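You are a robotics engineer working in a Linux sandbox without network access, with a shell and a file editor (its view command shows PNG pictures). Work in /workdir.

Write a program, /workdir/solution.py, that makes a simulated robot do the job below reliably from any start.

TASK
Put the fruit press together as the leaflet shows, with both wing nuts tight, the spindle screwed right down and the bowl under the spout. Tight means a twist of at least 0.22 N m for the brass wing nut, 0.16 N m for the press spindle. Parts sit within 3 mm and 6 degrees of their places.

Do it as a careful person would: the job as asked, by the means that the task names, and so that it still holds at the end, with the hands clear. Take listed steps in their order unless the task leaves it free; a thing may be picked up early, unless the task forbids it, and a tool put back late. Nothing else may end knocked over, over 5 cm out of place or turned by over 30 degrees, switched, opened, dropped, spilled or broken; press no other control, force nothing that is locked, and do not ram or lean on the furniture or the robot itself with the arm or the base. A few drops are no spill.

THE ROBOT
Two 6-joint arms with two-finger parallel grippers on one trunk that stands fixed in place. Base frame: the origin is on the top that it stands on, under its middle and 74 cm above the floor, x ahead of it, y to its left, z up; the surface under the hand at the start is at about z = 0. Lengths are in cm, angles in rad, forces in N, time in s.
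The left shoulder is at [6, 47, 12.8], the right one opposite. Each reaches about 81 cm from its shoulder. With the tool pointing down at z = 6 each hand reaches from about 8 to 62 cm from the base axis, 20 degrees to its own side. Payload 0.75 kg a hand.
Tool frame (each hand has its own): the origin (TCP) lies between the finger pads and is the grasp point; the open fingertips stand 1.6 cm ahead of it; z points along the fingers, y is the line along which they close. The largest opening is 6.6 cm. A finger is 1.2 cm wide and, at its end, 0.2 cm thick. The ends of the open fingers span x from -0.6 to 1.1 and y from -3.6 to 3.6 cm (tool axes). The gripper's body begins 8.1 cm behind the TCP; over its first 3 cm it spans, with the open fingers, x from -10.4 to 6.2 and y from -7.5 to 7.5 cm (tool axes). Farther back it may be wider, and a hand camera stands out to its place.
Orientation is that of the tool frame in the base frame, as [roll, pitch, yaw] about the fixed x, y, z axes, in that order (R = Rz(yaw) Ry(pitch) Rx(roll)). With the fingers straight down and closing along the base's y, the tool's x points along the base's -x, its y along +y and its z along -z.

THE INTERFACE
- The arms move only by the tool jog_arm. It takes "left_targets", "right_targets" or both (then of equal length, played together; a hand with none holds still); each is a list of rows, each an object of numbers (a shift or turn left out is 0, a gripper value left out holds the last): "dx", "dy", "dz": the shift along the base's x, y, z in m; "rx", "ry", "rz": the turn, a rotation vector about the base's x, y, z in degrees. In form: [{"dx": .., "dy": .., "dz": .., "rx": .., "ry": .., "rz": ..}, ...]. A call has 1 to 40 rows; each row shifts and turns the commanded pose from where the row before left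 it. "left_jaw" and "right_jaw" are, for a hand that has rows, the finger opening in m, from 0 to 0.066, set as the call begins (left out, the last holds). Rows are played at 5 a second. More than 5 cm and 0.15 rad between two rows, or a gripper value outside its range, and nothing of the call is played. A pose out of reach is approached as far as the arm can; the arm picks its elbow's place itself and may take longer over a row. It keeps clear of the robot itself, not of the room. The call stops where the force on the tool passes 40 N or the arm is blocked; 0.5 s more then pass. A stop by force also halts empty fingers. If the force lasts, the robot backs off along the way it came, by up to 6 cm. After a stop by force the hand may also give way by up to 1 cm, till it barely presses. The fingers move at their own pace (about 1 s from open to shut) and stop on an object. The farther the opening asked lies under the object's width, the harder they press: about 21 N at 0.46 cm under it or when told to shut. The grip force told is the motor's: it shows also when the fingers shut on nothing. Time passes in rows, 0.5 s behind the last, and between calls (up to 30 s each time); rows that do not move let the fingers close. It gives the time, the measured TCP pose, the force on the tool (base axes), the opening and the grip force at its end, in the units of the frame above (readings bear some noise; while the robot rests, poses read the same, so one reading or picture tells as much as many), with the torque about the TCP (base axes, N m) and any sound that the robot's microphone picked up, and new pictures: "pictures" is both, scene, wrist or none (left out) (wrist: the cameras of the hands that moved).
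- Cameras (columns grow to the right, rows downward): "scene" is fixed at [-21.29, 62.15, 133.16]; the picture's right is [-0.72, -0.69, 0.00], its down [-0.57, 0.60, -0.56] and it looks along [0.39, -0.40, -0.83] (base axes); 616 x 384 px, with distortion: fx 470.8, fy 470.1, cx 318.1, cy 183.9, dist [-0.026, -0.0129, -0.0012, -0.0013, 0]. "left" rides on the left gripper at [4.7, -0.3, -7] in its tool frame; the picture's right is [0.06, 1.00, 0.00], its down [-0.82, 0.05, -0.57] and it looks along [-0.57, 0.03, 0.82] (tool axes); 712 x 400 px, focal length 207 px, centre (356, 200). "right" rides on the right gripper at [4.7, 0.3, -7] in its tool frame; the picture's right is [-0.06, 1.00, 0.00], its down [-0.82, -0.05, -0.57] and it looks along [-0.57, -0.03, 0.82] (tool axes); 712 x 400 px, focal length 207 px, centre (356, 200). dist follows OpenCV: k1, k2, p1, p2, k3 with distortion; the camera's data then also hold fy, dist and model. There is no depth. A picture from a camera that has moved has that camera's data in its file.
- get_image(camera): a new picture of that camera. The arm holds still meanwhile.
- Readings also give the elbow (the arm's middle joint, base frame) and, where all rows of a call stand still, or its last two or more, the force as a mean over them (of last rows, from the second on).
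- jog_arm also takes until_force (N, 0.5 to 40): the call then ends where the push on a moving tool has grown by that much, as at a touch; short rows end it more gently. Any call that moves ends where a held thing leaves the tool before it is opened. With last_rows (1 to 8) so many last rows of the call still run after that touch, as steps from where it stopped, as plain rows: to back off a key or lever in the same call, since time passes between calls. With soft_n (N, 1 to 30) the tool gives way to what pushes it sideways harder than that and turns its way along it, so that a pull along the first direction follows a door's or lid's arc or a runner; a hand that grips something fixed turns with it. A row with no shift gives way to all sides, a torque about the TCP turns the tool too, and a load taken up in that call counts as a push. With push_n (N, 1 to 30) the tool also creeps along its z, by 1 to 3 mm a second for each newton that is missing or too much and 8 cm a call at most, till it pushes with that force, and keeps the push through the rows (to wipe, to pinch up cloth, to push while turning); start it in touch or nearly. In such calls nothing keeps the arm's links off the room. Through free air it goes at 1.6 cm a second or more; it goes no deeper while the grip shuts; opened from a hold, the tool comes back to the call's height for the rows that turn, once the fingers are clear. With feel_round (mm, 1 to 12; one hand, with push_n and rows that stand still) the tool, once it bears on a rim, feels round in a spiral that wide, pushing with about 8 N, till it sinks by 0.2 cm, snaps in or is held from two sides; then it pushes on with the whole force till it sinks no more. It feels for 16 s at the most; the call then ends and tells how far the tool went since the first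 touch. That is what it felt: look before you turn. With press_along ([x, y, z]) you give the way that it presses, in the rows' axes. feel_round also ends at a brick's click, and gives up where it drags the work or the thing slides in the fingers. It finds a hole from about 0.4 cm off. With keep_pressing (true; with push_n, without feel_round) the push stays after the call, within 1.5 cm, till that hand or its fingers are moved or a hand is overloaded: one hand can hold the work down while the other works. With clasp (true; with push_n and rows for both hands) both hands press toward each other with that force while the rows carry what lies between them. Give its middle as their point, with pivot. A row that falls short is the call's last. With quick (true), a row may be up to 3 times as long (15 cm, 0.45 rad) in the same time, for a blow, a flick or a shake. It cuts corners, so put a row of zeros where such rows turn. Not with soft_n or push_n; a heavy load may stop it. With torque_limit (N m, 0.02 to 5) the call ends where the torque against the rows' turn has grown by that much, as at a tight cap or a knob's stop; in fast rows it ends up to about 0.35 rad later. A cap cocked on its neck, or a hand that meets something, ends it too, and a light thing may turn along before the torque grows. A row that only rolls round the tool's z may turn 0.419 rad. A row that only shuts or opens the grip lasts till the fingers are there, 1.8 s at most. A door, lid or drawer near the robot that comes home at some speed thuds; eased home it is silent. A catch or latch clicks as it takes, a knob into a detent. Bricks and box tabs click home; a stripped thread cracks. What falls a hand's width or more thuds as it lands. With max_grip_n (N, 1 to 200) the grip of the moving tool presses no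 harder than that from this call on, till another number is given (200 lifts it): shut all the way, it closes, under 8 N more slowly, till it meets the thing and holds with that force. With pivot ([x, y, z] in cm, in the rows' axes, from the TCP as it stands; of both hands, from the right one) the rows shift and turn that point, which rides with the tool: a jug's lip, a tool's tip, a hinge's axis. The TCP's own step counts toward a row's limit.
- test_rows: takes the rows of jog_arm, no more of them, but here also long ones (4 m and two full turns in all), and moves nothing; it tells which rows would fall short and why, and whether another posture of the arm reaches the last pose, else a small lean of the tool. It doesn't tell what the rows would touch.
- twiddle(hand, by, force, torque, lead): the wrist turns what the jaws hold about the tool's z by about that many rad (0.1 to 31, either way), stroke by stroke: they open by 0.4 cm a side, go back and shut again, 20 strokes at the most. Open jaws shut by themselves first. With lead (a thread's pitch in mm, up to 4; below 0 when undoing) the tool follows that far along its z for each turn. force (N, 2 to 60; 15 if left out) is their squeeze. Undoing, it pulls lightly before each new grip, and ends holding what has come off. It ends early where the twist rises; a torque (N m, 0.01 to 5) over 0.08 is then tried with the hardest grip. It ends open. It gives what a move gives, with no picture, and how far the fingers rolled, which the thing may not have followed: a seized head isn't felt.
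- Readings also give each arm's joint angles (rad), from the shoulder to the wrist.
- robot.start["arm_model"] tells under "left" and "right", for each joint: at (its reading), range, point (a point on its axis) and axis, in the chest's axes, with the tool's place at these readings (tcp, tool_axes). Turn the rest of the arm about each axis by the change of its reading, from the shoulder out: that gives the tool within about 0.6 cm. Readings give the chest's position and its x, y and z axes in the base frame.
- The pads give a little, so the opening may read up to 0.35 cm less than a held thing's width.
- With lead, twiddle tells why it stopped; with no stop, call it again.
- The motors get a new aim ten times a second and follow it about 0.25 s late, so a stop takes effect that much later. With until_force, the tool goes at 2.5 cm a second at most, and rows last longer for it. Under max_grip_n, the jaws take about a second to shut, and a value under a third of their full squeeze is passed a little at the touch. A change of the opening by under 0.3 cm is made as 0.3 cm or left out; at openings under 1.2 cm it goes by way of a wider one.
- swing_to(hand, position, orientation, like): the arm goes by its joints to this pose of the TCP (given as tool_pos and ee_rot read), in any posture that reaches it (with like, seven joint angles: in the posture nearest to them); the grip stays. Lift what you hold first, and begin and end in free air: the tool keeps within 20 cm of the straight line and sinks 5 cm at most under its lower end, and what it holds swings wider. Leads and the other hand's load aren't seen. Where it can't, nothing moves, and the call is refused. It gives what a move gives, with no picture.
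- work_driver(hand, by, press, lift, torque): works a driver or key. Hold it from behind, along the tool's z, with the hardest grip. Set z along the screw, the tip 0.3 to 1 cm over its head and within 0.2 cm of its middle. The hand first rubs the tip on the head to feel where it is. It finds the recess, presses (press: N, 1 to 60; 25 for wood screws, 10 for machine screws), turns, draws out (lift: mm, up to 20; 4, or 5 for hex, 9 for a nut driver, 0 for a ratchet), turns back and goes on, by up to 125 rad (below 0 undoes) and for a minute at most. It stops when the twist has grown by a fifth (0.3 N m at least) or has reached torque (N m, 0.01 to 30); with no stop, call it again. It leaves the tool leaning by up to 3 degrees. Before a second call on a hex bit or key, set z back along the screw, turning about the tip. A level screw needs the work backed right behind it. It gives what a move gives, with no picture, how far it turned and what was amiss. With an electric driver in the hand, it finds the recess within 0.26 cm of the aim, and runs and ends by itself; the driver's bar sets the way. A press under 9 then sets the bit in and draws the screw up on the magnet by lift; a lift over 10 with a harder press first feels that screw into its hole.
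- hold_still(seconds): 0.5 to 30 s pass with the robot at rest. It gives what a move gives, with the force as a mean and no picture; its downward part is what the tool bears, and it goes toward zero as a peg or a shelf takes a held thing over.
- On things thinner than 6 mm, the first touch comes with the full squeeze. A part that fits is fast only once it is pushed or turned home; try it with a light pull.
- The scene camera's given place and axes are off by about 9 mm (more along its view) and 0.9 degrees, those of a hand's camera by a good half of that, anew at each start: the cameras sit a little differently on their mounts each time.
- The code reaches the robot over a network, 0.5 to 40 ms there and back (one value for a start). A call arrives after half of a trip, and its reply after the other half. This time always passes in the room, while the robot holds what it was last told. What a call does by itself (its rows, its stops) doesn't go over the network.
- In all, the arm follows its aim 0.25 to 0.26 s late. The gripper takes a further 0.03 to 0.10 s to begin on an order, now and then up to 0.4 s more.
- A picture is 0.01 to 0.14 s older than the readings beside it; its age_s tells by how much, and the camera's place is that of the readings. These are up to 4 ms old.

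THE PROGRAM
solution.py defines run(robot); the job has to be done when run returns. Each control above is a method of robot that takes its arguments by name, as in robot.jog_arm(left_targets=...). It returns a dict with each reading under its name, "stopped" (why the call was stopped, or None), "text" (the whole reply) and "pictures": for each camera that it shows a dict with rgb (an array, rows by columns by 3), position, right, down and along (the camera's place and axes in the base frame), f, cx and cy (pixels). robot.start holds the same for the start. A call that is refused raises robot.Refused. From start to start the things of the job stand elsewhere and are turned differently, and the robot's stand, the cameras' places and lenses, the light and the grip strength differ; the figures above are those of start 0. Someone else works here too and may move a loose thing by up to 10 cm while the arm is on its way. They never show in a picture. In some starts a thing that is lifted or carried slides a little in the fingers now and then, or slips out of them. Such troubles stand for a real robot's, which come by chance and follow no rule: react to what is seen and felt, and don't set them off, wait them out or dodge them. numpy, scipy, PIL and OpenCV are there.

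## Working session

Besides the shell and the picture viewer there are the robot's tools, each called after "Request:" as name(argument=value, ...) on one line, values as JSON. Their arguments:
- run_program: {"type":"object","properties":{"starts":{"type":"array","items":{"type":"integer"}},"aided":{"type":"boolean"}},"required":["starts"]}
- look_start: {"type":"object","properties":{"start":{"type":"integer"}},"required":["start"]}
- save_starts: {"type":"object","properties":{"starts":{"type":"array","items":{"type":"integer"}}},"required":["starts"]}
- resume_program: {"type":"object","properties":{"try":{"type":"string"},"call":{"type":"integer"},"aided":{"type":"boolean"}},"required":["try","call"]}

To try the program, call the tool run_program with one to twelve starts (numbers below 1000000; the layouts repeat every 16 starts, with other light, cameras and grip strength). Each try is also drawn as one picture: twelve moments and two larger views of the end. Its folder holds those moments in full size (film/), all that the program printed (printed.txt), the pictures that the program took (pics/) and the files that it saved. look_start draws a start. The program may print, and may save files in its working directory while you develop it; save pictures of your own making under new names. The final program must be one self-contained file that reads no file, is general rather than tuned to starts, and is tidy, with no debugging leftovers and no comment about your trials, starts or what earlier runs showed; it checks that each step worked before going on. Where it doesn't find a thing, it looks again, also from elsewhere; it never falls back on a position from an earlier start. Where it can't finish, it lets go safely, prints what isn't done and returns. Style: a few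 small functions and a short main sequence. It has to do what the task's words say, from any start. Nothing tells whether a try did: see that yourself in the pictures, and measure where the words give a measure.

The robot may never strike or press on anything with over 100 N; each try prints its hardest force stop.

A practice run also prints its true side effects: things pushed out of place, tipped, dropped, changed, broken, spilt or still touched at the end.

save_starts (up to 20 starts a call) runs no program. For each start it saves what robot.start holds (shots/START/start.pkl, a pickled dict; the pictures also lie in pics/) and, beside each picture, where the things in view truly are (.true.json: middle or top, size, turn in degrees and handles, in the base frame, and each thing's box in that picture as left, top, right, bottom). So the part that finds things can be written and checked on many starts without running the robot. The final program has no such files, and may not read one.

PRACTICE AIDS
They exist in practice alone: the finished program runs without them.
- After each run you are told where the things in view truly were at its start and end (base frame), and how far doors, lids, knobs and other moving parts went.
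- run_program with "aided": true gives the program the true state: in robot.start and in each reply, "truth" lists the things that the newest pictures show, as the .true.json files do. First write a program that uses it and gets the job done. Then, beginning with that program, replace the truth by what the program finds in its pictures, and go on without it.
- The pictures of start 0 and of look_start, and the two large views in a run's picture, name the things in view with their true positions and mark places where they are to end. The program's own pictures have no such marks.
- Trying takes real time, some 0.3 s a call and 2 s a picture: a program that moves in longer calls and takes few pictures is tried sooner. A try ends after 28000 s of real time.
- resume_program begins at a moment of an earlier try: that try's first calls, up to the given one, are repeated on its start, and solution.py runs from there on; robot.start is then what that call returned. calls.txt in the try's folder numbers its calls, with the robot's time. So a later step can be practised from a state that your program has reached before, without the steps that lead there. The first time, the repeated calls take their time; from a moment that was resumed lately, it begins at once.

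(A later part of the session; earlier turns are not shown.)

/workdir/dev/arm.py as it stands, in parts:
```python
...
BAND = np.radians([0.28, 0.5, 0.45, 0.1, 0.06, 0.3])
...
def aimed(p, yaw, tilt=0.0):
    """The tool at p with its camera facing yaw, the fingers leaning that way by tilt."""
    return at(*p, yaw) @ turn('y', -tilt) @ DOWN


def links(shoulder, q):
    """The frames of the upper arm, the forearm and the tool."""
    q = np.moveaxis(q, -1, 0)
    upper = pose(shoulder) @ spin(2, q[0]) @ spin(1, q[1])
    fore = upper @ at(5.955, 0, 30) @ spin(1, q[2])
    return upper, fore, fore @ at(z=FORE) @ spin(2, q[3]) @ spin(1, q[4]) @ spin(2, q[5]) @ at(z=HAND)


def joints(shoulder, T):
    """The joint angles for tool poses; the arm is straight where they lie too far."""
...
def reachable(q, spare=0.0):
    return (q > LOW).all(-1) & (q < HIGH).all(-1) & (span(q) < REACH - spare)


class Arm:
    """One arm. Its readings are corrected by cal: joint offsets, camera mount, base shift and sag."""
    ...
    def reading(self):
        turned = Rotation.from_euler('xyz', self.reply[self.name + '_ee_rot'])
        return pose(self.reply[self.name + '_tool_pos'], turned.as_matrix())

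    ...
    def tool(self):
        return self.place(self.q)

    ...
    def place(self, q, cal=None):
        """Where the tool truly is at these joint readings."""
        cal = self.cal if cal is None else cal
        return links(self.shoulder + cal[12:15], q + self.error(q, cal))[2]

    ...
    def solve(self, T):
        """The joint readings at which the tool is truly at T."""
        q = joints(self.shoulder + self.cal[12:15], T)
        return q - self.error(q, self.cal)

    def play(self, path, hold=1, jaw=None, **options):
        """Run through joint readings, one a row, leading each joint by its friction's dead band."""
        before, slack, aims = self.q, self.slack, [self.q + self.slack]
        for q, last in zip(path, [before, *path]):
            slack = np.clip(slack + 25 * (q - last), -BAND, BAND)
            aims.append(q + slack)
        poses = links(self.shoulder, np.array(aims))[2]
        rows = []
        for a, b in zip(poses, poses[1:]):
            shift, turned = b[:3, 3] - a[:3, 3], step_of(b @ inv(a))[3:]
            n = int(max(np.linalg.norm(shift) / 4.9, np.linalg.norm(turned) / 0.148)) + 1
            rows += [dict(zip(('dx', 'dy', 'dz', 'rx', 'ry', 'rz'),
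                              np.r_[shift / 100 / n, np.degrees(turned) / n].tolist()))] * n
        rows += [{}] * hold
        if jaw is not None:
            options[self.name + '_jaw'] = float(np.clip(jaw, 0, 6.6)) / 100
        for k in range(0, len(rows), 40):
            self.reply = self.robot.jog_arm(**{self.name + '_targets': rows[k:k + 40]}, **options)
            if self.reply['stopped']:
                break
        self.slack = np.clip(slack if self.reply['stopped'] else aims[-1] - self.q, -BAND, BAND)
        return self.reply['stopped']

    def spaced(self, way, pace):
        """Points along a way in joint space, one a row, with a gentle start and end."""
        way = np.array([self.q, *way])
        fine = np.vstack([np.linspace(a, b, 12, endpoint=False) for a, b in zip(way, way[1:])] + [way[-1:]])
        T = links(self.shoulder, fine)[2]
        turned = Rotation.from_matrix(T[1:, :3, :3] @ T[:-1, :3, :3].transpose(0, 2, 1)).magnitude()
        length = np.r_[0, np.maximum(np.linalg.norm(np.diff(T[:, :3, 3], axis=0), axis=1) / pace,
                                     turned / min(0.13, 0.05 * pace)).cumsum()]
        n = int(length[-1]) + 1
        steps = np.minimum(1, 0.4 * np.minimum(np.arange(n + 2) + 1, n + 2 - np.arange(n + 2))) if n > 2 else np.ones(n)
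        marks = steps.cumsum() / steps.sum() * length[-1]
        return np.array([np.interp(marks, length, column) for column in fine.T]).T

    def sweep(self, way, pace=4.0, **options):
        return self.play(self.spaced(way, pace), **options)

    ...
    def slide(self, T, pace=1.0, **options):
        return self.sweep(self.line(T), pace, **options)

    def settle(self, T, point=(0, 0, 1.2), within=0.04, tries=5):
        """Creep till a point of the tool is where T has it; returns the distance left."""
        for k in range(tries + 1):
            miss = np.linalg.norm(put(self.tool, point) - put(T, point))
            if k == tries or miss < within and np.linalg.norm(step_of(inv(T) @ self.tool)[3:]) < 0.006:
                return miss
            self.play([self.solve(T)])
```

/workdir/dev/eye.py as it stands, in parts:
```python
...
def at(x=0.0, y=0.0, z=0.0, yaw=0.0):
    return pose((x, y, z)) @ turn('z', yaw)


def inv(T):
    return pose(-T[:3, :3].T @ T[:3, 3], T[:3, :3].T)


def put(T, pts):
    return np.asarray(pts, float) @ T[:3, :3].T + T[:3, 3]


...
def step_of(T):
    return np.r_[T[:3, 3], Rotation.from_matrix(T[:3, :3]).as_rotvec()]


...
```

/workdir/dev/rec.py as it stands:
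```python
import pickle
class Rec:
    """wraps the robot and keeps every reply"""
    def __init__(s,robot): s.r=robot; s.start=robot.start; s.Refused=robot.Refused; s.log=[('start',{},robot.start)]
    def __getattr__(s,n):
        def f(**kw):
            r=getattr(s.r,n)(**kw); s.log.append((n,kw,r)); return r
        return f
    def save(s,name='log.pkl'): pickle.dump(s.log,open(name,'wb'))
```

```bash
cd /workdir; cat dev/models0.py; cat dev/ba.py; cat dev/vw.py; python -c "
import pickle
d=pickle.load(open('dev/m3.pkl','rb'))
print(type(d), [type(x) for x in d] if not isinstance(d,dict) else d.keys())
"
```

```text
from eye import *
def press(p):
    g=type('P',(),p)
    s=box(g.bx1-g.bx0,2*g.by,0,g.bz,BROWN,at((g.bx0+g.bx1)/2))
    s+=rod(g.mr,g.mr,g.bz-.1,g.bz+.02,WOOD,at(g.mx),n=32,rims=(0,1))
    for x in (g.bx0+g.sx,g.bx1-g.sx):
        for y in (-1,1): s+=rod(g.sr,g.sr,g.bz-.1,g.bz+g.sz,STEEL,at(x,y*(g.by-g.sx)),n=12,rims=(0,1),seams=False)
    s+=ring(g.ri,g.ro,g.floor,g.rim,RED,n=32,rims=(0,1))
    s+=rod(g.rb,g.ro,g.under,g.floor,RED,n=32,rims=(1,0))
    for k in range(8):
        T=at(yaw=22.5+45*k)
        for r in (-1,1):
            s+=box(g.wt,g.wl,g.floor,g.wall,RED,T@at(g.pr+r*g.wr))
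            s+=box(g.el,g.wt,g.floor,g.wall,RED,T@at(g.pr+g.eo,r*g.er))
    for y in (-1,1):
        T=at(0,y*g.py)
        s+=rod(g.prr,g.prr,g.fz,g.sh,STEEL,T)
        s+=rod(g.str,g.str,g.sh,g.top,STEEL,T,n=16,rims=(0,1))
        s+=rod(g.f0,g.f1,g.bz,g.fm,RED,T,rims=(1,0))+rod(g.f1,g.f2,g.fm,g.fz,RED,T,rims=(0,0))
        s+=box(g.lw,g.py-g.ri-.6,g.l0,g.l1,RED,at(0,y*(g.py+g.ri-.2)/2))
        s+=box(-g.spx-g.ri-.2,g.spt,g.sp1,g.sp2,RED,at((g.spx-g.ri-.2)/2,y*g.spy))
    s+=box(-g.spx-g.ri-.2,g.spw,g.sp0,g.sp1,RED,at((g.spx-g.ri-.2)/2))
    return s
PRESS=dict(bx0=-16.6,bx1=10.5,by=13.7,bz=1.2,mr=3,mx=-12.6,sx=1.3,sr=.5,sz=.1,ri=8.6,ro=9.1,rb=9.0,floor=6.6,rim=7.6,under=5.6,wt=.3,wl=3.4,wall=8,pr=6.7,wr=.9,el=1.3,eo=0,er=2.5,
 py=11.6,prr=.8,fz=2.8,sh=17.2,str=.4,top=19.9,f0=1.5,f1=1.35,f2=.9,fm=2.2,lw=1.6,l0=6.3,l1=7.2,spx=-11.6,spt=.3,sp0=5.8,sp1=6.1,sp2=6.9,spy=1.0,spw=2.2)
def ns(p): return type('P',(),p)
def stave(p): return box(1.2,4.4,0,8,WOOD)
def rack(p):
    g=ns(p); return box(g.a,g.b,0,g.h,WOOD)
def hoop(p):
    g=ns(p); c=1/np.cos(np.pi/8)
    return ring(g.ai*c,g.ao*c,g.z1,g.h,BLACK,8,g.ph,smooth=False)+ring(g.as_*c,g.ao*c,0,g.z1,BLACK,8,g.ph,smooth=False,rims=(1,0))
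def grid(p):
    g=ns(p); s=box(g.l0,g.w,g.z,g.h,WOOD)
    for k in (-1,1): s+=box(g.l1,g.w,g.z,g.h,WOOD,at(0,k*g.y))+box(g.rw,g.rl,0,g.z,WOOD,at(k*g.x))
    return s
def plate(p):
    g=ns(p); return rod(g.r,g.r,0,g.z,WOOD,n=40)+rod(g.k,g.k,g.z,g.h,RED)
def block(p):
    g=ns(p); return box(g.a,g.a,0,g.h,BROWN)
def beam(p):
    g=ns(p); s=box(g.l,g.w,0,g.z,RED)+rod(g.r,g.r,g.z,g.h,BRASS)+rod(g.ri,g.ri,g.z,g.h+.01,BRASS,hollow=True,rims=(0,1),seams=False)
    for k in (-1,1): s+=rod(g.hr,g.hr,0,g.z+.01,RED,at(k*g.hx),n=12,hollow=True,rims=(0,1),seams=False)
    return s
def nut(p):
    g=ns(p); s=rod(g.r,g.r,0,g.h,BRASS,n=20)+rod(g.ri,g.ri,0,g.h+.01,BRASS,n=12,hollow=True,rims=(0,1),seams=False)
    w=np.array([[g.x0,g.z0],[g.x1,g.z1],[g.x1,g.z2],[g.x2,g.z2],[g.x0,g.z3]])
    for k in (0,180): s+=solid(np.c_[w,[-g.t]*5],np.c_[w,[g.t]*5],BRASS,turn('z',k)@turn('x',90))
    return s
def bowl(p):
    g=ns(p); return rod(g.r0,g.r1,0,g.z1,CLAY,rims=(1,0))+rod(g.r1,g.r2,g.z1,g.z2,CLAY,rims=(0,0))+rod(g.r2,g.r3,g.z2,g.h,CLAY,rims=(0,1))+rod(g.ri,g.ri,g.z2,g.h+.01,CLAY,hollow=True,rims=(0,1),seams=False)
def spindle(p):
    g=ns(p); T=at(z=g.bz)@turn('y',90)
    return rod(g.r,g.r,0,g.z,STEEL,n=16,rims=(1,0))+rod(g.hr,g.hr,g.z,g.h,STEEL)+rod(g.br,g.br,-g.bl,g.bl,BLACK,T,n=16)
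def stand(p):
    g=ns(p); return box(g.a,g.a,0,g.h,WOOD)+box(g.b,g.b,0,g.h+.01,WOOD,hollow=True,rims=(0,1),seams=False)
PAR=dict(rack=dict(a=17,b=14,h=2.4),hoop=dict(ai=6.7,ao=7.85,as_=7.5,z1=1.2,h=1.7,ph=22.5),grid=dict(l0=10.6,l1=7.4,w=1.5,z=.8,h=1.6,y=3.65,rw=1.3,rl=8.8,x=2.4),
 plate=dict(r=5.8,z=1.2,k=1.4,h=3.8),block=dict(a=4.6,h=2.4),beam=dict(l=27,w=3,z=1.4,r=1.4,h=2.2,ri=.8,hr=.55,hx=11.8),
 nut=dict(r=.9,h=1.2,ri=.4,x0=.8,z0=.2,x1=2.2,z1=1.1,z2=2.1,x2=1.5,z3=1.1,t=.25),bowl=dict(r0=2.0,r1=2.55,z1=.9,r2=2.75,z2=2,r3=2.8,h=3.3,ri=2.55),
 spindle=dict(r=.6,z=5.1,hr=1.05,h=7.2,br=.55,bl=4.2,bz=6.2),stand=dict(a=6.4,h=3.4,b=1.6))
from eye import *
import pickle, vw, scipy.ndimage as ni
np.set_printoptions(precision=2,suppress=True,linewidth=200)
def mkview(p,blind=None):
    v=View(p)
    if blind is not None: v.blind=blind
    return v
def darkmask(P):
    m=np.percentile(np.array([p['rgb'].max(2) for p in P]),80,axis=0)<55
    return ni.binary_dilation(ni.binary_opening(m,iterations=2),iterations=4).astype(np.uint8)
def draw(v,bodies,s=2.5,crop=None,g=.7,others=()):
    im=vw.big(vw.up(np.clip(v.rgb,0,255),g),s)
    for i,(sh,T) in enumerate(bodies):
        L=outline(v,sh,T,bodies[:i]+bodies[i+1:]+list(others),gap=2.5)
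        for u,w in (v.size-.5-L['uv'])*s-.5: cv2.circle(im,(int(u*4),int(w*4)),3,(255,255,0),-1,cv2.LINE_AA,2)
    if crop: x0,y0,x1,y1=(int(c*s) for c in crop); im=im[y0:y1,x0:x1]
    return im
def adjust(views,objs,sched,camsig=(.6,.03),parsig=.3,verbose=True):
    """objs: dict name -> dict(fn,par,free,T,sig(6) or Ts list). Cameras, object poses and shape numbers together."""
    T0=[getattr(v,'T0',v.T) for v in views]
    for v,T in zip(views,T0): v.T0=T
    cols={}; n=6*len(views)
    for k,o in objs.items():
        o.setdefault('T0',[T.copy() for T in o['T']]); o.setdefault('par0',dict(o['par']))
        cols[k]=n; n+=len(o['free'])+6*len(o['T'])
    for reach,blur,shape_on in sched:
        H=np.zeros((n,n)); b=np.zeros(n); sh={k:Shape(o['fn'](o['par'])) for k,o in objs.items()}
        dE={k:[(Shape(o['fn']({**o['par'],q:o['par'][q]+1e-3})).edges[:,:6]-sh[k].edges[:,:6])/1e-3 for q in o['free']] for k,o in objs.items()}
        bodies=[(k,j,sh[k],T) for k,o in objs.items() for j,T in enumerate(o['T'])]
        stat=[]; rows=[]
        for i,v in enumerate(views):
            for k,j,s,T in bodies:
                if objs[k].get('views') is not None and i not in objs[k]['views']: continue
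                if np.linalg.norm(T[:3,3]-v.T[:3,3])>objs[k].get('far',50): continue
                L=outline(v,s,T,[(c,d) for a,bb,c,d in bodies if (a,bb)!=(k,j)])
                if len(L['uv'])<5: continue
                off,mer=find_edges(v,L,reach)
                X=put(T,L['local']); G=np.stack([((v.pixels(X+e*1e-3)-L['uv'])*L['normal']).sum(1)/1e-3 for e in np.eye(3)],1)
                J=np.zeros((len(X),n)); J[:,6*i:6*i+3]=-G; J[:,6*i+3:6*i+6]=-np.cross(X-v.T[:3,3],G)
                c=cols[k]; nf=len(objs[k]['free'])
                for q,d in enumerate(dE[k] if shape_on else []):
                    d=d[L['index']]; J[:,c+q]=(((d[:,:3]*(1-L['share'][:,None])+d[:,3:]*L['share'][:,None])@T[:3,:3].T)*G).sum(1)
                c+=nf+6*j; J[:,c:c+3]=G; J[:,c+3:c+6]=np.cross(X-T[:3,3],G)
                nz=np.nonzero(abs(J).sum(0))[0]; rows.append((i,nz,J[:,nz],off,mer))
        pw=np.zeros(n); pr=np.zeros(n)
        for i,v in enumerate(views):
            pw[6*i:6*i+6]=1/np.repeat(camsig,3)**2; pr[6*i:6*i+3]=T0[i][:3,3]-v.T[:3,3]; pr[6*i+3:6*i+6]=step_of(T0[i]@inv(v.T))[3:]
        for k,o in objs.items():
            c=cols[k]
            for q,nm in enumerate(o['free']): pw[c+q]=1/parsig**2; pr[c+q]=(o['par0'][nm]-o['par'][nm])*shape_on
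            for j,T in enumerate(o['T']):
                d=c+len(o['free'])+6*j; pw[d:d+6]=1/np.array(o['sig'])**2; pr[d:d+3]=o['T0'][j][:3,3]-T[:3,3]; pr[d+3:d+6]=step_of(o['T0'][j]@inv(T))[3:]
        x=np.zeros(n)
        for it in range(6):
            H=np.diag(pw); b=pw*(pr-x); stat=np.zeros((len(views),3))
            for i,nz,J,off,mer in rows:
                r,w=match(off,mer,J@x[nz],blur); w2=w/max(1,blur)**2
                H[np.ix_(nz,nz)]+=J.T@(J*w2[:,None]); b[nz]+=J.T@(w2*r); stat[i]+=[len(w),w.sum(),(w*r*r).sum()]
            x+=np.linalg.solve(H,b)
        def mv(T,d): return pose(T[:3,3]+d[:3],nudge(d)[:3,:3]@T[:3,:3])
        for i,v in enumerate(views): v.T=mv(v.T,x[6*i:6*i+6])
        for k,o in objs.items():
            c=cols[k]
            for q,nm in enumerate(o['free']): o['par'][nm]+=x[c+q]
            o['T']=[mv(T,x[c+len(o['free'])+6*j:][:6]) for j,T in enumerate(o['T'])]
    if verbose:
        print('support',stat[:,1]/(stat[:,0]+1e-9)); print('rms',np.sqrt(stat[:,2]/(stat[:,1]+1e-9)))
        for k,o in objs.items(): print(k,{q:round(float(o['par'][q]),2) for q in o['free']},[(T[:3,3].round(2),round(yaw_of(T),1)) for T in o['T'][:2]])
def shift_init(v,bodies,R=24):
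    g=v.rgb; gx=cv2.Sobel(g,-1,1,0)/4; gy=cv2.Sobel(g,-1,0,1)/4; nrm=np.linalg.norm(g,axis=2)+60
    Ls=[outline(v,s,T,bodies[:i]+bodies[i+1:]) for i,(s,T) in enumerate(bodies)]
    uv=np.vstack([L['uv'] for L in Ls]); n=np.vstack([L['normal'] for L in Ls]); k=max(1,len(uv)//300); uv=uv[::k]; n=n[::k]
    d=np.stack(np.meshgrid(np.arange(-R,R+1.),np.arange(-R,R+1.)),-1).reshape(-1,2)
    q=uv[:,None]+d[None]
    s=np.linalg.norm(sample(gx,q)*n[:,None,:1]+sample(gy,q)*n[:,None,1:],axis=2)/sample(nrm,q)*v.shows(q)
    s=(s*s/(s*s+.01)).mean(0); s=cv2.GaussianBlur(s.reshape(2*R+1,-1),(0,0),1.).ravel(); b=d[s.argmax()]; c=uv.mean(0)
    r0,r1=v.rays(np.array([c+b,c])); v.T=pose(v.T[:3,3],nudge(np.r_[0,0,0,np.cross(r0,r1)])[:3,:3]@v.T[:3,:3])
    return b
import pickle, cv2, numpy as np
def pics(path):
    out=[]
    for r in pickle.load(open(path,'rb')):
        if 'cmd' in r and r['pictures'] and r['cmd'][0] in r['pictures']:
            p=dict(r['pictures'][r['cmd'][0]]); p['r']=r; p['hand']=r['cmd'][0]; out.append(p)
    return out
def up(rgb,g=0.75): return np.ascontiguousarray(((rgb[::-1,::-1,::-1]/255.)**g*255).astype(np.uint8))
def sheet(ims,cols,out,labels=None):
    ims=[i.copy() for i in ims]
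    if labels is not None:
        for i,l in zip(ims,labels): cv2.putText(i,str(l),(4,16),0,0.55,(0,255,255),2)
    while len(ims)%cols: ims.append(ims[0]*0)
    cv2.imwrite(out,np.vstack([np.hstack(ims[i:i+cols]) for i in range(0,len(ims),cols)]))
def big(im,s): return cv2.resize(im,None,fx=s,fy=s,interpolation=cv2.INTER_CUBIC)
def rectify(p,c,z,half,res=0.05,yaw=0):
    a=np.arange(-half,half,res); u,v=np.meshgrid(-a,-a,indexing='ij'); cs,sn=np.cos(np.radians(yaw)),np.sin(np.radians(yaw))
    W=np.stack([c[0]+cs*u-sn*v,c[1]+sn*u+cs*v,0*u+z],-1)-p['position']
    zz=W@p['along']; x=W@p['right']/zz*p['f']+p['cx']-.5; y=W@p['down']/zz*p['f']+p['cy']-.5
    im=cv2.remap(p['rgb'][:,:,::-1],x.astype('f4'),y.astype('f4'),cv2.INTER_CUBIC)
    im=((im/255.)**.7*255).astype(np.uint8)
    for k in range(-int(half),int(half)+1):
        i=int(round((half-k)/res)); L=10 if k%5 else 22
        n=im.shape[0]//2
        cv2.line(im,(i,n-L//3),(i,n+L//3),(255,255,0),1); cv2.line(im,(n-L//3,i),(n+L//3,i),(255,255,0),1)
    return imTraceback (most recent call last):
  File "<string>", line 3, in <module>
    d=pickle.load(open('dev/m3.pkl','rb'))
ModuleNotFoundError: No module named 'models0'
```

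```bash
cd /workdir; cat dev/f2.py; cat dev/k1.py | head -60; ls runs; ls dev
```

```text
from ba import *; from k1 import tool
from scipy.optimize import least_squares
P=vw.pics('../runs/006_start0/log.pkl')[:12]
for s in range(1,16):
    d=pickle.load(open(f'../shots/{s}/start.pkl','rb'))
    for h in('left','right'): P.append(dict(d['pictures'][h],r=d,hand=h))
cam=[0]*6+[1]*6+list(range(2,32))
V=[View(p) for p in P]; M0=[inv(tool(p['r'],p['hand']))@v.T for p,v in zip(P,V)]; W=[p['r'][p['hand']+'_gripper_width'] for p in P]
for h in ('left','right'):
    Ms=np.array([m for m,p in zip(M0,P) if p['hand']==h]); print(h,Ms.mean(0)[:3].round(3).tolist(),Ms.std(0)[:3,3])
def fingers(p,w):
    x0,x1,y0,y1,zt,a0,a1,b0,b1,b2=p; s=[]
    for k in (1,-1):
        A=np.array([[x1,y0,zt],[x1,y1,zt],[x0,y1,zt],[x0,y0,zt]]); B=np.array([[a1,b0,-3],[a1,b1,-3],[a0,b2,-3],[a0,b0,-3]])
        A,B=(((q+[0,w/2,0])*[1,k,1])[::k] for q in (A,B))
        s+=solid(B,A,BLACK,rims=(0,1))
    return s
par=np.array([-.45,.55,0,.2,1.5,-1.9,1.7,.5,1.9,1.9]); X=np.zeros((32,6))
for it,(reach,blur) in enumerate([(25,10),(16,6),(10,3),(6,2),(4,1),(4,1)]):
    data=[]
    for i,v in enumerate(V):
        v.T=M0[i]@nudge(X[cam[i]]); sh=Shape(fingers(par,W[i])); L=outline(v,sh,np.eye(4),gap=3)
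        k=(L['sides']==0).any(1); L={a:b[k] for a,b in L.items()}
        off,mer=find_edges(v,L,reach)
        sg=np.where(L['sides'][:,0]==0,-1,1)[:,None]
        lum=lambda d: sample(v.rgb,L['uv'][:,None]+(off+d*sg)[...,None]*L['normal'][:,None]).max(2)
        mer=mer*(lum(-2.5)<60)*(lum(2.5)>lum(-2.5)+35)
        r,w=match(off,mer,0*off[:,0],blur); data.append((L,L['uv']+r[:,None]*L['normal'],w))
    def res(x):
        p=x[:10]; Y=x[10:].reshape(32,6); out=[]; E={}
        for i,(L,uv,w) in enumerate(data):
            k=round(W[i],1)
            if k not in E: E[k]=np.vstack([q['edges'] for q in fingers(p,W[i])])
            e=E[k][L['index']]; V[i].T=M0[i]@nudge(Y[cam[i]])
            out.append(((V[i].pixels(e[:,:3]+L['share'][:,None]*(e[:,3:6]-e[:,:3]))-uv)*L['normal']).sum(1)*np.sqrt(w)*(1 if i<12 else .5))
        return np.r_[np.concatenate(out),(Y/([.3]*3+[.005]*3)).ravel(),(p-[-.45,.55,0,.2,1.5,-1.9,1.7,.5,1.9,1.9])/(.5 if it>1 else .05)]
    r=least_squares(res,np.r_[par,X.ravel()],loss='soft_l1',max_nfev=4,x_scale='jac'); par=r.x[:10]; X=r.x[10:].reshape(32,6)
    print(par,np.sqrt(np.mean(r.fun[:-202]**2)),np.mean([d[2].mean() for d in data]))
print(X[:2],X.mean(0),X.std(0))
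print([ (M0[i]@nudge(X[cam[i]]))[:3,3]-M0[i][:3,3] for i in (0,6)])
for i,v in enumerate(V): v.T=M0[i]@nudge(X[cam[i]])
vw.sheet([draw(V[i],[(Shape(fingers(par,W[i])),np.eye(4))],1.3,(150,40,562,270),g=.5) for i in (6,9,4,11,14,25)],3,'../v/a.png')
pickle.dump((par,[v.T for v in V]),open('f2.pkl','wb'))
from ba import *
from scipy.optimize import least_squares
P=vw.pics('../runs/005_start0/log.pkl'); objs,Ts=pickle.load(open('m3.pkl','rb'))
def fk(h,q,frames=False):
    s=-1 if h=='left' else 1; d=np.degrees(q)
    T=at(6,-47*s,12.8,s*d[0]); F=[T]
    T=T@turn('y',d[1]); F.append(T); T=T@at(5.955,0,30)@turn('y',d[2]); F.append(T); T=T@at(0,0,30)@turn('z',s*d[3]); F.append(T); T=T@turn('y',d[4]); F.append(T); T=T@turn('z',s*d[5])@at(z=19.97); F.append(T)
    return F if frames else T
def tool(r,h): return pose(r[h+'_tool_pos'],Rotation.from_euler('xyz',r[h+'_ee_rot']).as_matrix())
def grav(h,q):
    F=fk(h,q,True); m=[(1,[3,0,15],.8),(2,[0,0,17],.9),(5,[0,0,-12],.9)]
    out=[]
    for j in (1,2,4):
        out.append(sum(w*np.cross(put(F[k],c)-F[j][:3,3],[0,0,-9.81])@F[j][:3,1] for k,c,w in m if k>=j)/100)
    return np.array(out)
if __name__=='__main__':
  for h,ids in (('right',[i for i in Ts if i<31 and i!=8]),('left',[31,32,33,34,36])):
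    Q=[np.delete(P[i]['r'][h+'_joint angles'],2) for i in ids]; M=[inv(tool(P[i]['r'],h))@View(P[i]).T for i in ids]
    print(h,'mount',M[0][:3].round(3).tolist(), 'fk check',step_of(inv(fk(h,Q[0]))@tool(P[ids[0]]['r'],h)))
    G=[grav(h,q) for q in Q]
    for name,sig in dict(off=[.1]*6+[.5]*3+[.01]*3+[1e-6]*3+[1e-6]*3,offgrav=[.1]*6+[.5]*3+[.01]*3+[.03]*3+[1e-6]*3,all=[.1]*6+[.5]*3+[.01]*3+[.03]*3+[1]*3).items():
        def res(x):
            o=[]
            for i,q,m,g in zip(ids,Q,M,G):
                dq=x[:6].copy(); dq[[1,2,4]]+=g*x[12:15]
                T=pose(x[15:18])@fk(h,q+dq)@inv(fk(h,q))@tool(P[i]['r'],h)@nudge(x[6:12])@m
                o.append(np.r_[(T[:3,3]-Ts[i][:3,3])/.1,step_of(T@inv(Ts[i]))[3:]/.005])
            return np.r_[np.ravel(o),x/sig]
        r=least_squares(res,np.zeros(18),x_scale=sig,loss='soft_l1'); x=r.x; e=r.fun[:-18].reshape(-1,6)*([.1]*3+[np.degrees(.005)]*3)
        print(name,'off',np.degrees(x[:6]),'mount',x[6:9],np.degrees(x[9:12]),'grav',np.degrees(x[12:15]),x[15:],'\n  rms',np.sqrt((e**2).mean(0)))
    if h=='right': print(np.c_[ids,e,G][:18])
002_start14
003_start0
004_start0
005_start0
006_start0
007_start0
008_start0
008_start1
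008_start2
008_start3
008_start4
008_start5
008_start6
008_start7
__pycache__
arm.py
ba.py
exp.py
eye.py
f1.py
f2.pkl
f2.py
h1.py
k1.py
lab.py
m1.pkl
m1.py
m2.pkl
m2.py
m3.pkl
m3.py
models0.py
rec.py
vw.py
```

```bash
cd /workdir/dev; cat > t1.py <<'E'
from arm import *
import pickle
np.set_printoptions(precision=2,suppress=True,linewidth=200)
for s in (0,3,5):
  log=pickle.load(open(f'../runs/008_start{s}/log.pkl','rb'))
  class R: start=log[0][2]
  a=Arm(R,'left')
  T=aimed((38,20,29),-85,20); qt=a.solve(T)
  # commanded pose
  C=a.reading().copy()
  for i,(n,kw,r) in enumerate(log[1:14]):
    if 'left_targets' not in kw: continue
    for row in kw['left_targets']:
        C[:3,3]+=np.array([row.get(k,0) for k in('dx','dy','dz')])*100
        C[:3,:3]=Rotation.from_rotvec(np.radians([row.get(k,0) for k in('rx','ry','rz')])).as_matrix()@C[:3,:3]
    a.reply=r
    if i>=8: print(s,i,r['t'],'cmd-q',np.degrees(joints(a.shoulder,C)-a.q),'q-target',np.degrees(a.q-qt), len(kw['left_targets']))
E
python t1.py
```

```text
0 8 21.9 cmd-q [-0.46 -0.48  0.86  0.97 -2.24  0.18] q-target [ 0.79  0.56  0.   -1.46  1.11  0.46] 8
0 9 22.9 cmd-q [-1.   -1.57  1.2   1.29 -2.31 -0.48] q-target [ 0.53  0.65 -0.31 -0.29  0.03  0.5 ] 2
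0 10 23.8 cmd-q [-1.21 -1.88  1.53  1.51 -2.29 -0.83] q-target [ 0.19  0.32 -0.35 -0.19 -0.01  0.34] 2
0 11 24.7 cmd-q [-1.2  -1.77  1.77  1.45 -2.42 -1.  ] q-target [-0.02 -0.09 -0.27  0.08  0.26  0.16] 2
0 12 25.6 cmd-q [-0.74 -0.8   1.72  1.09 -2.34 -0.5 ] q-target [-0.01 -0.07  0.06  0.22 -0.07 -0.5 ] 2
3 8 18.3 cmd-q [-0.15  0.01 -0.19  0.75 -0.17  0.24] q-target [ 0.85  0.5   0.03 -1.18  0.6   0.4 ] 8
3 9 19.2 cmd-q [-0.41 -1.02 -0.19  0.91 -0.6  -0.04] q-target [ 0.26  0.54 -0.77 -0.16  0.42  0.08] 2
3 10 20.2 cmd-q [-0.63 -1.47  0.61  1.1  -0.85 -0.12] q-target [ 0.22  0.45 -0.76 -0.18  0.26  0.08] 2
3 11 21.1 cmd-q [-0.6  -1.45  0.99  0.91 -0.81 -0.14] q-target [-0.04 -0.02 -0.38  0.2  -0.04  0.01] 2
3 12 22.0 cmd-q [-0.3  -0.88  0.3   0.83 -0.32 -0.12] q-target [ 0.23 -0.17  0.69  0.06 -0.4  -0.02] 2
5 8 21.8 cmd-q [-0.21 -0.38  1.01  0.88 -1.41  0.15] q-target [ 0.7   0.36 -0.49 -1.22  0.83  0.39] 8
5 9 22.7 cmd-q [-0.92 -1.35  1.11  1.29 -1.5  -0.44] q-target [ 0.7   0.33 -0.08 -0.39  0.07  0.37] 2
5 10 23.6 cmd-q [-0.74 -1.63  1.16  1.03 -1.56 -0.6 ] q-target [-0.19  0.29 -0.05  0.27  0.08  0.15] 2
5 11 24.6 cmd-q [-0.2  -1.74  1.12  1.01 -1.57 -0.64] q-target [-0.18  0.11  0.03  0.03  0.01  0.04] 2
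5 12 25.5 cmd-q [-0.08 -1.62  0.45  0.98 -1.52 -0.32] q-target [-0.12 -0.11 -0.05  0.04 -0.07 -0.32] 2
```

```bash
cd /workdir/dev; python - <<'E'
import re
s=open('arm.py').read()
old=s[s.index("    def play(self"):s.index("    def spaced(")]
new='''    def play(self, path, hold=1, jaw=None, **options):
        """Run through joint readings, one a row, leading each joint by its friction's dead band."""
        before, slack, aims = self.q, self.slack, [self.q + self.slack]
        for q, last in zip(path, [before, *path]):
            slack = np.clip(slack + 25 * (q - last), -BAND, BAND)
            aims.append(q + slack)
        poses = links(self.shoulder, np.array(aims))[2]
        rows = []
        for a, b in zip(poses, poses[1:]):
            shift, turned = b[:3, 3] - a[:3, 3], step_of(b @ inv(a))[3:]
            n = int(max(np.linalg.norm(shift) / 4.9, np.linalg.norm(turned) / 0.148)) + 1
            rows += [dict(zip(('dx', 'dy', 'dz', 'rx', 'ry', 'rz'),
                              np.r_[shift / 100 / n, np.degrees(turned) / n].tolist()))] * n
        rows += [{}] * hold
        if jaw is not None:
            options[self.name + '_jaw'] = float(np.clip(jaw, 0, 6.6)) / 100
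        for k in range(0, len(rows), 40):
            self.reply = self.robot.jog_arm(**{self.name + '_targets': rows[k:k + 40]}, **options)
            if self.reply['stopped']:
                break
        self.slack = slack
        return self.reply['stopped']

'''
s=s.replace(old,new)
old=s[s.index("    def settle(self"):]
new='''    def settle(self, T, point=(0, 0, 1.2), within=0.03, tries=4):
        """Creep till a point of the tool is where T has it, sparing joints that would have to turn round."""
        def miss(q):
            now = self.place(q)
            return np.r_[(put(T, point) - put(now, point)) * [1, 1, 0.3], 3 * step_of(T @ inv(now))[3:]]

        for _ in range(tries):
            q, wish = self.q, self.solve(T) - self.q
            if np.linalg.norm(miss(q)[:3]) < within and abs(wish).max() < 0.012:
                break
            free = (wish * self.slack > 0) | (abs(wish) > BAND)
            free[3:5] = True
            slopes = np.array([miss(q) - miss(q + 1e-4 * e) for e in np.eye(6)[free]]).T / 1e-4
            step = np.zeros(6)
            step[free] = np.linalg.solve(slopes.T @ slopes + np.eye(free.sum()), slopes.T @ miss(q))
            self.play([q + step * ((step * self.slack > 0) | (abs(wish) > BAND) | (BAND < 0.002))], hold=2)
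        return np.linalg.norm(miss(self.q)[:3])
'''
s=s.replace(old,new)
open('arm.py','w').write(s)
E
cat > exp.py <<'E'
from arm import *
from rec import Rec
np.set_printoptions(precision=2,suppress=True,linewidth=200)
def run(robot):
    robot=Rec(robot)
    arms=[Arm(robot,h) for h in('left','right')]
    home=lambda a: a.sweep([a.solve(aimed((24,a.side*49,30),0,0))])
    for a in arms: home(a)
    for a in arms:
        s=a.side
        for p,yaw,tilt in (((24,56,30),10,0),((43,52,28),0,8),((38,30,30),-25,12),((14,28,30),-50,0),((16,8,28),-10,15),((28,12,30),-55,15),((38,20,29),-85,20)):
            T=aimed((p[0],s*p[1],p[2]),s*yaw,tilt); q=a.solve(T)
            assert reachable(q),(p,q)
            a.sweep([q],pictures='wrist')
        out=open(a.name+'.txt','w')
        err=lambda T: (a.tool[:3,3]-T[:3,3])*10
        for T in (aimed((30,s*22,30),-s*50,0),aimed((36,s*12,30),-s*60,10)):
            a.sweep([a.solve(T)])
            T=at(z=-4)@T; a.slide(T,.8); print('slid',err(T),file=out)
            for k in range(3): a.settle(T,tries=1); print(' ',err(T),np.degrees(a.q-a.solve(T)),file=out)
            T=at(z=-1)@T; a.slide(T,.3); print('down',err(T),file=out)
            q=a.q
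            for t in (1,2,4,8): a.reply=robot.hold_still(seconds=t); print('  hold',t,err(T),np.degrees(a.q-q),file=out)
            T=at(z=-1)@T; a.slide(T,.3); print('down',err(T),file=out)
            T=at(.2,.2)@T
            for k in range(3): a.settle(T,tries=1); print(' ',err(T),np.degrees(a.q-a.solve(T)),file=out)
            a.slide(at(z=6)@T,2)
        home(a)
    robot.get_image(camera='scene')
    robot.save()
E
```

```text
(no output)
```

Request:
run_program(starts=[8,9,10,11,12,13,14,15], aided=true)

```text
start 8: the program ran to its end; ended at 179 s after 79 calls; force stops 0; side effects: none; picture: runs/009_start8/film.png
truly, at the start (base frame, cm): press stave middle [37.8, 20.8, 4.6], turned -87.0 degrees; press stave middle [38.0, 16.9, 4.6], turned -87.0 degrees; press stave middle [38.2, 12.9, 4.6], turned -87.0 degrees; press stave middle [38.4, 8.9, 4.6], turned -87.0 degrees; press stave middle [44.4, 21.2, 4.6], turned -87.0 degrees; press stave middle [44.6, 17.2, 4.6], turned -87.0 degrees; press stave middle [44.8, 13.2, 4.6], turned -87.0 degrees; press stave middle [45.0, 9.2, 4.6], turned -87.0 degrees; press hoop middle [55.1, 36.4, 0.9], turned -22.0 degrees; drain grid middle [19.3, 26.4, 0.8], turned -139.0 degrees; pressing plate middle [16.7, -27.7, 1.9], turned 45.0 degrees; packing block middle [32.2, -69.8, 1.2], turned 92.0 degrees; cross beam middle [50.7, -39.5, 1.1], turned -85.0 degrees; cider bowl middle [28.6, -44.0, 1.7], turned 179.0 degrees; brass wing nut middle [34.7, -53.7, 1.1], turned -133.0 degrees; brass wing nut middle [51.9, -67.4, 1.1], turned 87.0 degrees
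truly, at the end (base frame, cm): press stave middle [37.8, 20.8, 4.6], turned -87.0 degrees; press stave middle [38.0, 16.9, 4.6], turned -87.0 degrees; press stave middle [38.2, 12.9, 4.6], turned -87.0 degrees; press stave middle [38.4, 8.9, 4.6], turned -87.0 degrees; press stave middle [44.4, 21.2, 4.6], turned -87.0 degrees; press stave middle [44.6, 17.2, 4.6], turned -87.0 degrees; press stave middle [44.8, 13.2, 4.6], turned -87.0 degrees; press stave middle [45.0, 9.2, 4.6], turned -87.0 degrees; press hoop middle [55.1, 36.4, 0.9], turned -22.0 degrees; drain grid middle [19.3, 26.4, 0.8], turned -139.0 degrees; pressing plate middle [16.7, -27.7, 1.9], turned 45.0 degrees; packing block middle [32.2, -69.8, 1.2], turned 92.0 degrees; cross beam middle [50.7, -39.5, 1.1], turned -85.0 degrees; cider bowl middle [28.6, -44.0, 1.7], turned 179.0 degrees; brass wing nut middle [34.7, -53.7, 1.1], turned -133.0 degrees; brass wing nut middle [51.9, -67.4, 1.1], turned 87.0 degrees

start 9: the program ran to its end; ended at 176 s after 77 calls; force stops 0; side effects: none; picture: runs/009_start9/film.png
truly, at the start (base frame, cm): press stave middle [37.8, 31.2, 4.6], turned -88.0 degrees; press stave middle [37.9, 27.2, 4.6], turned -88.0 degrees; press stave middle [38.0, 23.2, 4.6], turned -88.0 degrees; press stave middle [38.1, 19.2, 4.6], turned -88.0 degrees; press stave middle [44.4, 31.4, 4.6], turned -88.0 degrees; press stave middle [44.5, 27.4, 4.6], turned -88.0 degrees; press stave middle [44.6, 23.4, 4.6], turned -88.0 degrees; press stave middle [44.7, 19.4, 4.6], turned -88.0 degrees; press hoop middle [56.1, 48.7, 0.9], turned 38.0 degrees; drain grid middle [18.7, 35.1, 0.8], turned -127.0 degrees; pressing plate middle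 [39.5, -24.7, 1.9], turned -68.0 degrees; packing block middle [19.6, -33.2, 1.2], turned -90.0 degrees; cross beam middle [51.7, -31.7, 1.1], turned -94.0 degrees; cider bowl middle [22.2, -19.9, 1.7], turned -90.0 degrees; brass wing nut middle [43.4, -36.4, 1.1], turned 100.0 degrees; brass wing nut middle [35.3, -56.0, 1.1], turned -49.0 degrees
truly, at the end (base frame, cm): press stave middle [37.8, 31.2, 4.6], turned -88.0 degrees; press stave middle [37.9, 27.2, 4.6], turned -88.0 degrees; press stave middle [38.0, 23.2, 4.6], turned -88.0 degrees; press stave middle [38.1, 19.2, 4.6], turned -88.0 degrees; press stave middle [44.4, 31.4, 4.6], turned -88.0 degrees; press stave middle [44.5, 27.4, 4.6], turned -88.0 degrees; press stave middle [44.6, 23.4, 4.6], turned -88.0 degrees; press stave middle [44.7, 19.4, 4.6], turned -88.0 degrees; press hoop middle [56.1, 48.7, 0.9], turned 38.0 degrees; pressing plate middle [39.5, -24.7, 1.9], turned -68.0 degrees; packing block middle [19.6, -33.2, 1.2], turned -90.0 degrees; cross beam middle [51.7, -31.7, 1.1], turned -94.0 degrees; cider bowl middle [22.2, -19.9, 1.7], turned -90.0 degrees; brass wing nut middle [43.4, -36.4, 1.1], turned 100.0 degrees; brass wing nut middle [35.3, -56.0, 1.1], turned -49.0 degrees; press spindle middle [49.9, -50.1, 1.1], turned -116.0 degrees

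start 10: the program ran to its end; ended at 178 s after 79 calls; force stops 0; side effects: none; picture: runs/009_start10/film.png
truly, at the start (base frame, cm): press stave middle [33.7, 25.9, 4.6], turned -57.0 degrees; press stave middle [35.8, 22.6, 4.6], turned -57.0 degrees; press stave middle [38.0, 19.2, 4.6], turned -57.0 degrees; press stave middle [40.1, 15.8, 4.6], turned -57.0 degrees; press stave middle [39.2, 29.5, 4.6], turned -57.0 degrees; press stave middle [41.4, 26.1, 4.6], turned -57.0 degrees; press stave middle [43.5, 22.8, 4.6], turned -57.0 degrees; press stave middle [45.7, 19.4, 4.6], turned -57.0 degrees; press hoop middle [7.5, 20.1, 0.9], turned -9.0 degrees; drain grid middle [31.6, 50.0, 0.8], turned 37.0 degrees; pressing plate middle [29.1, -29.5, 1.9], turned -107.0 degrees; packing block middle [28.2, -62.2, 1.2], turned -178.0 degrees; cross beam middle [46.8, -35.7, 1.1], turned -92.0 degrees; cider bowl middle [8.0, -29.0, 1.7], turned 0.0 degrees; brass wing nut middle [19.4, -33.7, 1.1], turned 90.0 degrees; press spindle middle [29.9, -52.4, 3.6], turned -55.0 degrees
truly, at the end (base frame, cm): press stave middle [38.0, 19.2, 4.6], turned -57.0 degrees; press stave middle [40.1, 15.8, 4.6], turned -57.0 degrees; press stave middle [39.2, 29.5, 4.6], turned -57.0 degrees; press stave middle [43.5, 22.8, 4.6], turned -57.0 degrees; press stave middle [45.7, 19.4, 4.6], turned -57.0 degrees; press hoop middle [7.5, 20.1, 0.9], turned -9.0 degrees; drain grid middle [31.6, 50.0, 0.8], turned 37.0 degrees; pressing plate middle [29.1, -29.5, 1.9], turned -107.0 degrees; packing block middle [28.2, -62.2, 1.2], turned -178.0 degrees; cross beam middle [46.8, -35.7, 1.1], turned -92.0 degrees; cider bowl middle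 [8.0, -29.0, 1.7], turned 0.0 degrees; brass wing nut middle [19.4, -33.7, 1.1], turned 90.0 degrees; brass wing nut middle [15.7, -61.1, 1.1], turned -124.0 degrees; press spindle middle [29.9, -52.4, 3.6], turned -55.0 degrees; screw holder middle [36.5, -51.5, 1.5], turned -90.0 degrees; stave holder middle [39.7, 22.7, 1.1], turned -57.0 degrees

start 11: the program ran to its end; ended at 175 s after 77 calls; force stops 0; side effects: none; picture: runs/009_start11/film.png
truly, at the start (base frame, cm): press stave middle [33.3, 35.3, 4.6], turned -87.0 degrees; press stave middle [33.5, 31.3, 4.6], turned -87.0 degrees; press stave middle [33.7, 27.3, 4.6], turned -87.0 degrees; press stave middle [33.9, 23.3, 4.6], turned -87.0 degrees; press stave middle [39.9, 35.6, 4.6], turned -87.0 degrees; press stave middle [40.1, 31.6, 4.6], turned -87.0 degrees; press stave middle [40.3, 27.6, 4.6], turned -87.0 degrees; press stave middle [40.5, 23.6, 4.6], turned -87.0 degrees; press hoop middle [42.8, 53.8, 0.9], turned -172.0 degrees; drain grid middle [8.7, 21.8, 0.8], turned -171.0 degrees; pressing plate middle [33.0, -16.1, 1.9], turned -144.0 degrees; packing block middle [39.7, -32.3, 1.2], turned -95.0 degrees; cross beam middle [45.9, -25.8, 1.1], turned -89.0 degrees; cider bowl middle [13.9, -20.7, 1.7], turned -84.0 degrees; brass wing nut middle [21.6, -28.1, 1.1], turned -15.0 degrees; brass wing nut middle [17.5, -37.5, 1.1], turned -132.0 degrees
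truly, at the end (base frame, cm): press stave middle [33.3, 35.3, 4.6], turned -87.0 degrees; press stave middle [33.5, 31.3, 4.6], turned -87.0 degrees; press stave middle [33.7, 27.3, 4.6], turned -87.0 degrees; press stave middle [33.9, 23.3, 4.6], turned -87.0 degrees; press stave middle [39.9, 35.6, 4.6], turned -87.0 degrees; press stave middle [40.1, 31.6, 4.6], turned -87.0 degrees; press stave middle [40.3, 27.6, 4.6], turned -87.0 degrees; press stave middle [40.5, 23.6, 4.6], turned -87.0 degrees; press hoop middle [42.8, 53.8, 0.9], turned -172.0 degrees; drain grid middle [8.7, 21.8, 0.8], turned -171.0 degrees; pressing plate middle [33.0, -16.1, 1.9], turned -144.0 degrees; packing block middle [39.7, -32.3, 1.2], turned -95.0 degrees; cross beam middle [45.9, -25.8, 1.1], turned -89.0 degrees; cider bowl middle [13.9, -20.7, 1.7], turned -84.0 degrees; brass wing nut middle [21.6, -28.1, 1.1], turned -15.0 degrees; brass wing nut middle [17.5, -37.5, 1.1], turned -132.0 degrees

start 12: the program ran to its end; ended at 174 s after 77 calls; force stops 0; side effects: none; picture: runs/009_start12/film.png
truly, at the start (base frame, cm): press stave middle [33.1, 32.3, 4.6], turned -86.0 degrees; press stave middle [33.4, 28.4, 4.6], turned -86.0 degrees; press stave middle [33.7, 24.4, 4.6], turned -86.0 degrees; press stave middle [33.9, 20.4, 4.6], turned -86.0 degrees; press stave middle [39.7, 32.8, 4.6], turned -86.0 degrees; press stave middle [40.0, 28.8, 4.6], turned -86.0 degrees; press stave middle [40.2, 24.8, 4.6], turned -86.0 degrees; press stave middle [40.5, 20.8, 4.6], turned -86.0 degrees; press hoop middle [57.3, 35.6, 0.9], turned -93.0 degrees; drain grid middle [34.0, 44.0, 0.8], turned 103.0 degrees; pressing plate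 middle [39.4, -27.9, 1.9], turned -86.0 degrees; packing block middle [21.3, -22.9, 1.2], turned -167.0 degrees; cross beam middle [50.4, -32.1, 1.1], turned -87.0 degrees; cider bowl middle [13.5, -27.4, 1.7], turned 105.0 degrees; brass wing nut middle [25.0, -34.3, 1.1], turned 95.0 degrees; brass wing nut middle [22.3, -44.8, 1.1], turned 25.0 degrees
truly, at the end (base frame, cm): press stave middle [33.1, 32.3, 4.6], turned -86.0 degrees; press stave middle [33.4, 28.4, 4.6], turned -86.0 degrees; press stave middle [33.9, 20.4, 4.6], turned -86.0 degrees; press stave middle [40.5, 20.8, 4.6], turned -86.0 degrees; press hoop middle [57.3, 35.6, 0.9], turned -93.0 degrees; drain grid middle [34.0, 44.0, 0.8], turned 103.0 degrees; pressing plate middle [39.4, -27.9, 1.9], turned -86.0 degrees; packing block middle [21.3, -22.9, 1.2], turned -167.0 degrees; cross beam middle [50.4, -32.1, 1.1], turned -87.0 degrees; cider bowl middle [13.5, -27.4, 1.7], turned 105.0 degrees; brass wing nut middle [25.0, -34.3, 1.1], turned 95.0 degrees; brass wing nut middle [22.3, -44.8, 1.1], turned 25.0 degrees; press spindle middle [32.0, -46.0, 1.1], turned -90.0 degrees; screw holder middle [41.5, -46.5, 1.5], turned -90.0 degrees; stave holder middle [36.8, 26.6, 1.1], turned -86.0 degrees

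start 13: the program ran to its end; ended at 176 s after 79 calls; force stops 0; side effects: none; picture: runs/009_start13/film.png
truly, at the start (base frame, cm): press stave middle [42.1, 40.6, 4.6], turned -119.0 degrees; press stave middle [40.1, 37.1, 4.6], turned -119.0 degrees; press stave middle [38.1, 33.6, 4.6], turned -119.0 degrees; press stave middle [36.2, 30.1, 4.6], turned -119.0 degrees; press stave middle [47.8, 37.4, 4.6], turned -119.0 degrees; press stave middle [45.9, 33.9, 4.6], turned -119.0 degrees; press stave middle [43.9, 30.4, 4.6], turned -119.0 degrees; press stave middle [41.9, 26.9, 4.6], turned -119.0 degrees; press hoop middle [47.6, 56.7, 0.9], turned 171.0 degrees; drain grid middle [25.0, 58.7, 0.8], turned 137.0 degrees; pressing plate middle [54.5, 10.4, 1.9], turned 13.0 degrees; packing block middle [10.8, -23.3, 1.2], turned 42.0 degrees; cross beam middle [39.7, -24.5, 1.1], turned -87.0 degrees; cider bowl middle [7.6, -8.6, 1.7], turned -169.0 degrees; brass wing nut middle [17.8, -27.7, 1.1], turned -72.0 degrees; brass wing nut middle [21.0, -51.7, 1.1], turned -162.0 degrees
truly, at the end (base frame, cm): press stave middle [42.1, 40.6, 4.6], turned -119.0 degrees; press stave middle [40.1, 37.1, 4.6], turned -119.0 degrees; press stave middle [38.1, 33.6, 4.6], turned -119.0 degrees; press stave middle [36.2, 30.1, 4.6], turned -119.0 degrees; press stave middle [47.8, 37.4, 4.6], turned -119.0 degrees; press stave middle [45.9, 33.9, 4.6], turned -119.0 degrees; press stave middle [43.9, 30.4, 4.6], turned -119.0 degrees; press stave middle [41.9, 26.9, 4.6], turned -119.0 degrees; press hoop middle [47.6, 56.7, 0.9], turned 171.0 degrees; drain grid middle [25.0, 58.7, 0.8], turned 137.0 degrees; pressing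 plate middle [54.5, 10.4, 1.9], turned 13.0 degrees; packing block middle [10.8, -23.3, 1.2], turned 42.0 degrees; cross beam middle [39.7, -24.5, 1.1], turned -87.0 degrees; cider bowl middle [7.6, -8.6, 1.7], turned -169.0 degrees; brass wing nut middle [17.8, -27.7, 1.1], turned -72.0 degrees; brass wing nut middle [21.0, -51.7, 1.1], turned -162.0 degrees

start 14: the program ran to its end; ended at 176 s after 78 calls; force stops 0; side effects: none; picture: runs/009_start14/film.png
truly, at the start (base frame, cm): press stave middle [52.3, 44.5, 4.6], turned -115.0 degrees; press stave middle [50.6, 40.9, 4.6], turned -115.0 degrees; press stave middle [48.9, 37.3, 4.6], turned -115.0 degrees; press stave middle [47.3, 33.6, 4.6], turned -115.0 degrees; press stave middle [58.3, 41.7, 4.6], turned -115.0 degrees; press stave middle [56.6, 38.1, 4.6], turned -115.0 degrees; press stave middle [54.9, 34.5, 4.6], turned -115.0 degrees; press stave middle [53.2, 30.9, 4.6], turned -115.0 degrees; press hoop middle [52.7, 61.2, 0.9], turned 63.0 degrees; drain grid middle [16.3, 28.8, 0.8], turned 175.0 degrees; pressing plate middle [61.1, 15.0, 1.9], turned -32.0 degrees; packing block middle [14.5, -33.5, 1.2], turned 30.0 degrees; cross beam middle [48.4, -26.4, 1.1], turned -93.0 degrees; cider bowl middle [14.9, -12.4, 1.7], turned -90.0 degrees; brass wing nut middle [25.6, -19.4, 1.1], turned -1.0 degrees; brass wing nut middle [39.2, -52.3, 1.1], turned -155.0 degrees
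truly, at the end (base frame, cm): press stave middle [52.3, 44.5, 4.6], turned -115.0 degrees; press stave middle [50.6, 40.9, 4.6], turned -115.0 degrees; press stave middle [48.9, 37.3, 4.6], turned -115.0 degrees; press stave middle [47.3, 33.6, 4.6], turned -115.0 degrees; press stave middle [58.3, 41.7, 4.6], turned -115.0 degrees; press stave middle [56.6, 38.1, 4.6], turned -115.0 degrees; press stave middle [54.9, 34.5, 4.6], turned -115.0 degrees; press stave middle [53.2, 30.9, 4.6], turned -115.0 degrees; press hoop middle [52.7, 61.2, 0.9], turned 63.0 degrees; drain grid middle [16.3, 28.8, 0.8], turned 175.0 degrees; pressing plate middle [61.1, 15.0, 1.9], turned -32.0 degrees; packing block middle [14.5, -33.5, 1.2], turned 30.0 degrees; cross beam middle [48.4, -26.4, 1.1], turned -93.0 degrees; cider bowl middle [14.9, -12.4, 1.7], turned -90.0 degrees; brass wing nut middle [25.6, -19.4, 1.1], turned -1.0 degrees; brass wing nut middle [39.2, -52.3, 1.1], turned -155.0 degrees

start 15: the program ran to its end; ended at 179 s after 79 calls; force stops 0; side effects: none; picture: runs/009_start15/film.png
truly, at the start (base frame, cm): press stave middle [53.7, 35.1, 4.6], turned -129.0 degrees; press stave middle [51.2, 31.9, 4.6], turned -129.0 degrees; press stave middle [48.7, 28.8, 4.6], turned -129.0 degrees; press stave middle [46.2, 25.7, 4.6], turned -129.0 degrees; press stave middle [58.9, 30.9, 4.6], turned -129.0 degrees; press stave middle [56.4, 27.8, 4.6], turned -129.0 degrees; press stave middle [53.9, 24.7, 4.6], turned -129.0 degrees; press stave middle [51.4, 21.6, 4.6], turned -129.0 degrees; press hoop middle [50.6, 51.9, 0.9], turned 139.0 degrees; drain grid middle [24.0, 38.5, 0.8], turned 90.0 degrees; pressing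 plate middle [39.2, -20.4, 1.9], turned -96.0 degrees; packing block middle [28.1, -51.6, 1.2], turned 47.0 degrees; cross beam middle [45.0, -44.8, 1.1], turned -98.0 degrees; cider bowl middle [25.5, -16.1, 1.7], turned -129.0 degrees; brass wing nut middle [3.3, -25.0, 1.1], turned 4.0 degrees; brass wing nut middle [19.8, -38.2, 1.1], turned 122.0 degrees
truly, at the end (base frame, cm): press stave middle [53.7, 35.1, 4.6], turned -129.0 degrees; press stave middle [51.2, 31.9, 4.6], turned -129.0 degrees; press stave middle [48.7, 28.8, 4.6], turned -129.0 degrees; press stave middle [46.2, 25.7, 4.6], turned -129.0 degrees; press stave middle [58.9, 30.9, 4.6], turned -129.0 degrees; press stave middle [56.4, 27.8, 4.6], turned -129.0 degrees; press stave middle [53.9, 24.7, 4.6], turned -129.0 degrees; press stave middle [51.4, 21.6, 4.6], turned -129.0 degrees; press hoop middle [50.6, 51.9, 0.9], turned 139.0 degrees; drain grid middle [24.0, 38.5, 0.8], turned 90.0 degrees; pressing plate middle [39.2, -20.4, 1.9], turned -96.0 degrees; packing block middle [28.1, -51.6, 1.2], turned 47.0 degrees; cross beam middle [45.0, -44.8, 1.1], turned -98.0 degrees; cider bowl middle [25.5, -16.1, 1.7], turned -129.0 degrees; brass wing nut middle [3.3, -25.0, 1.1], turned 4.0 degrees; brass wing nut middle [19.8, -38.2, 1.1], turned 122.0 degrees
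```

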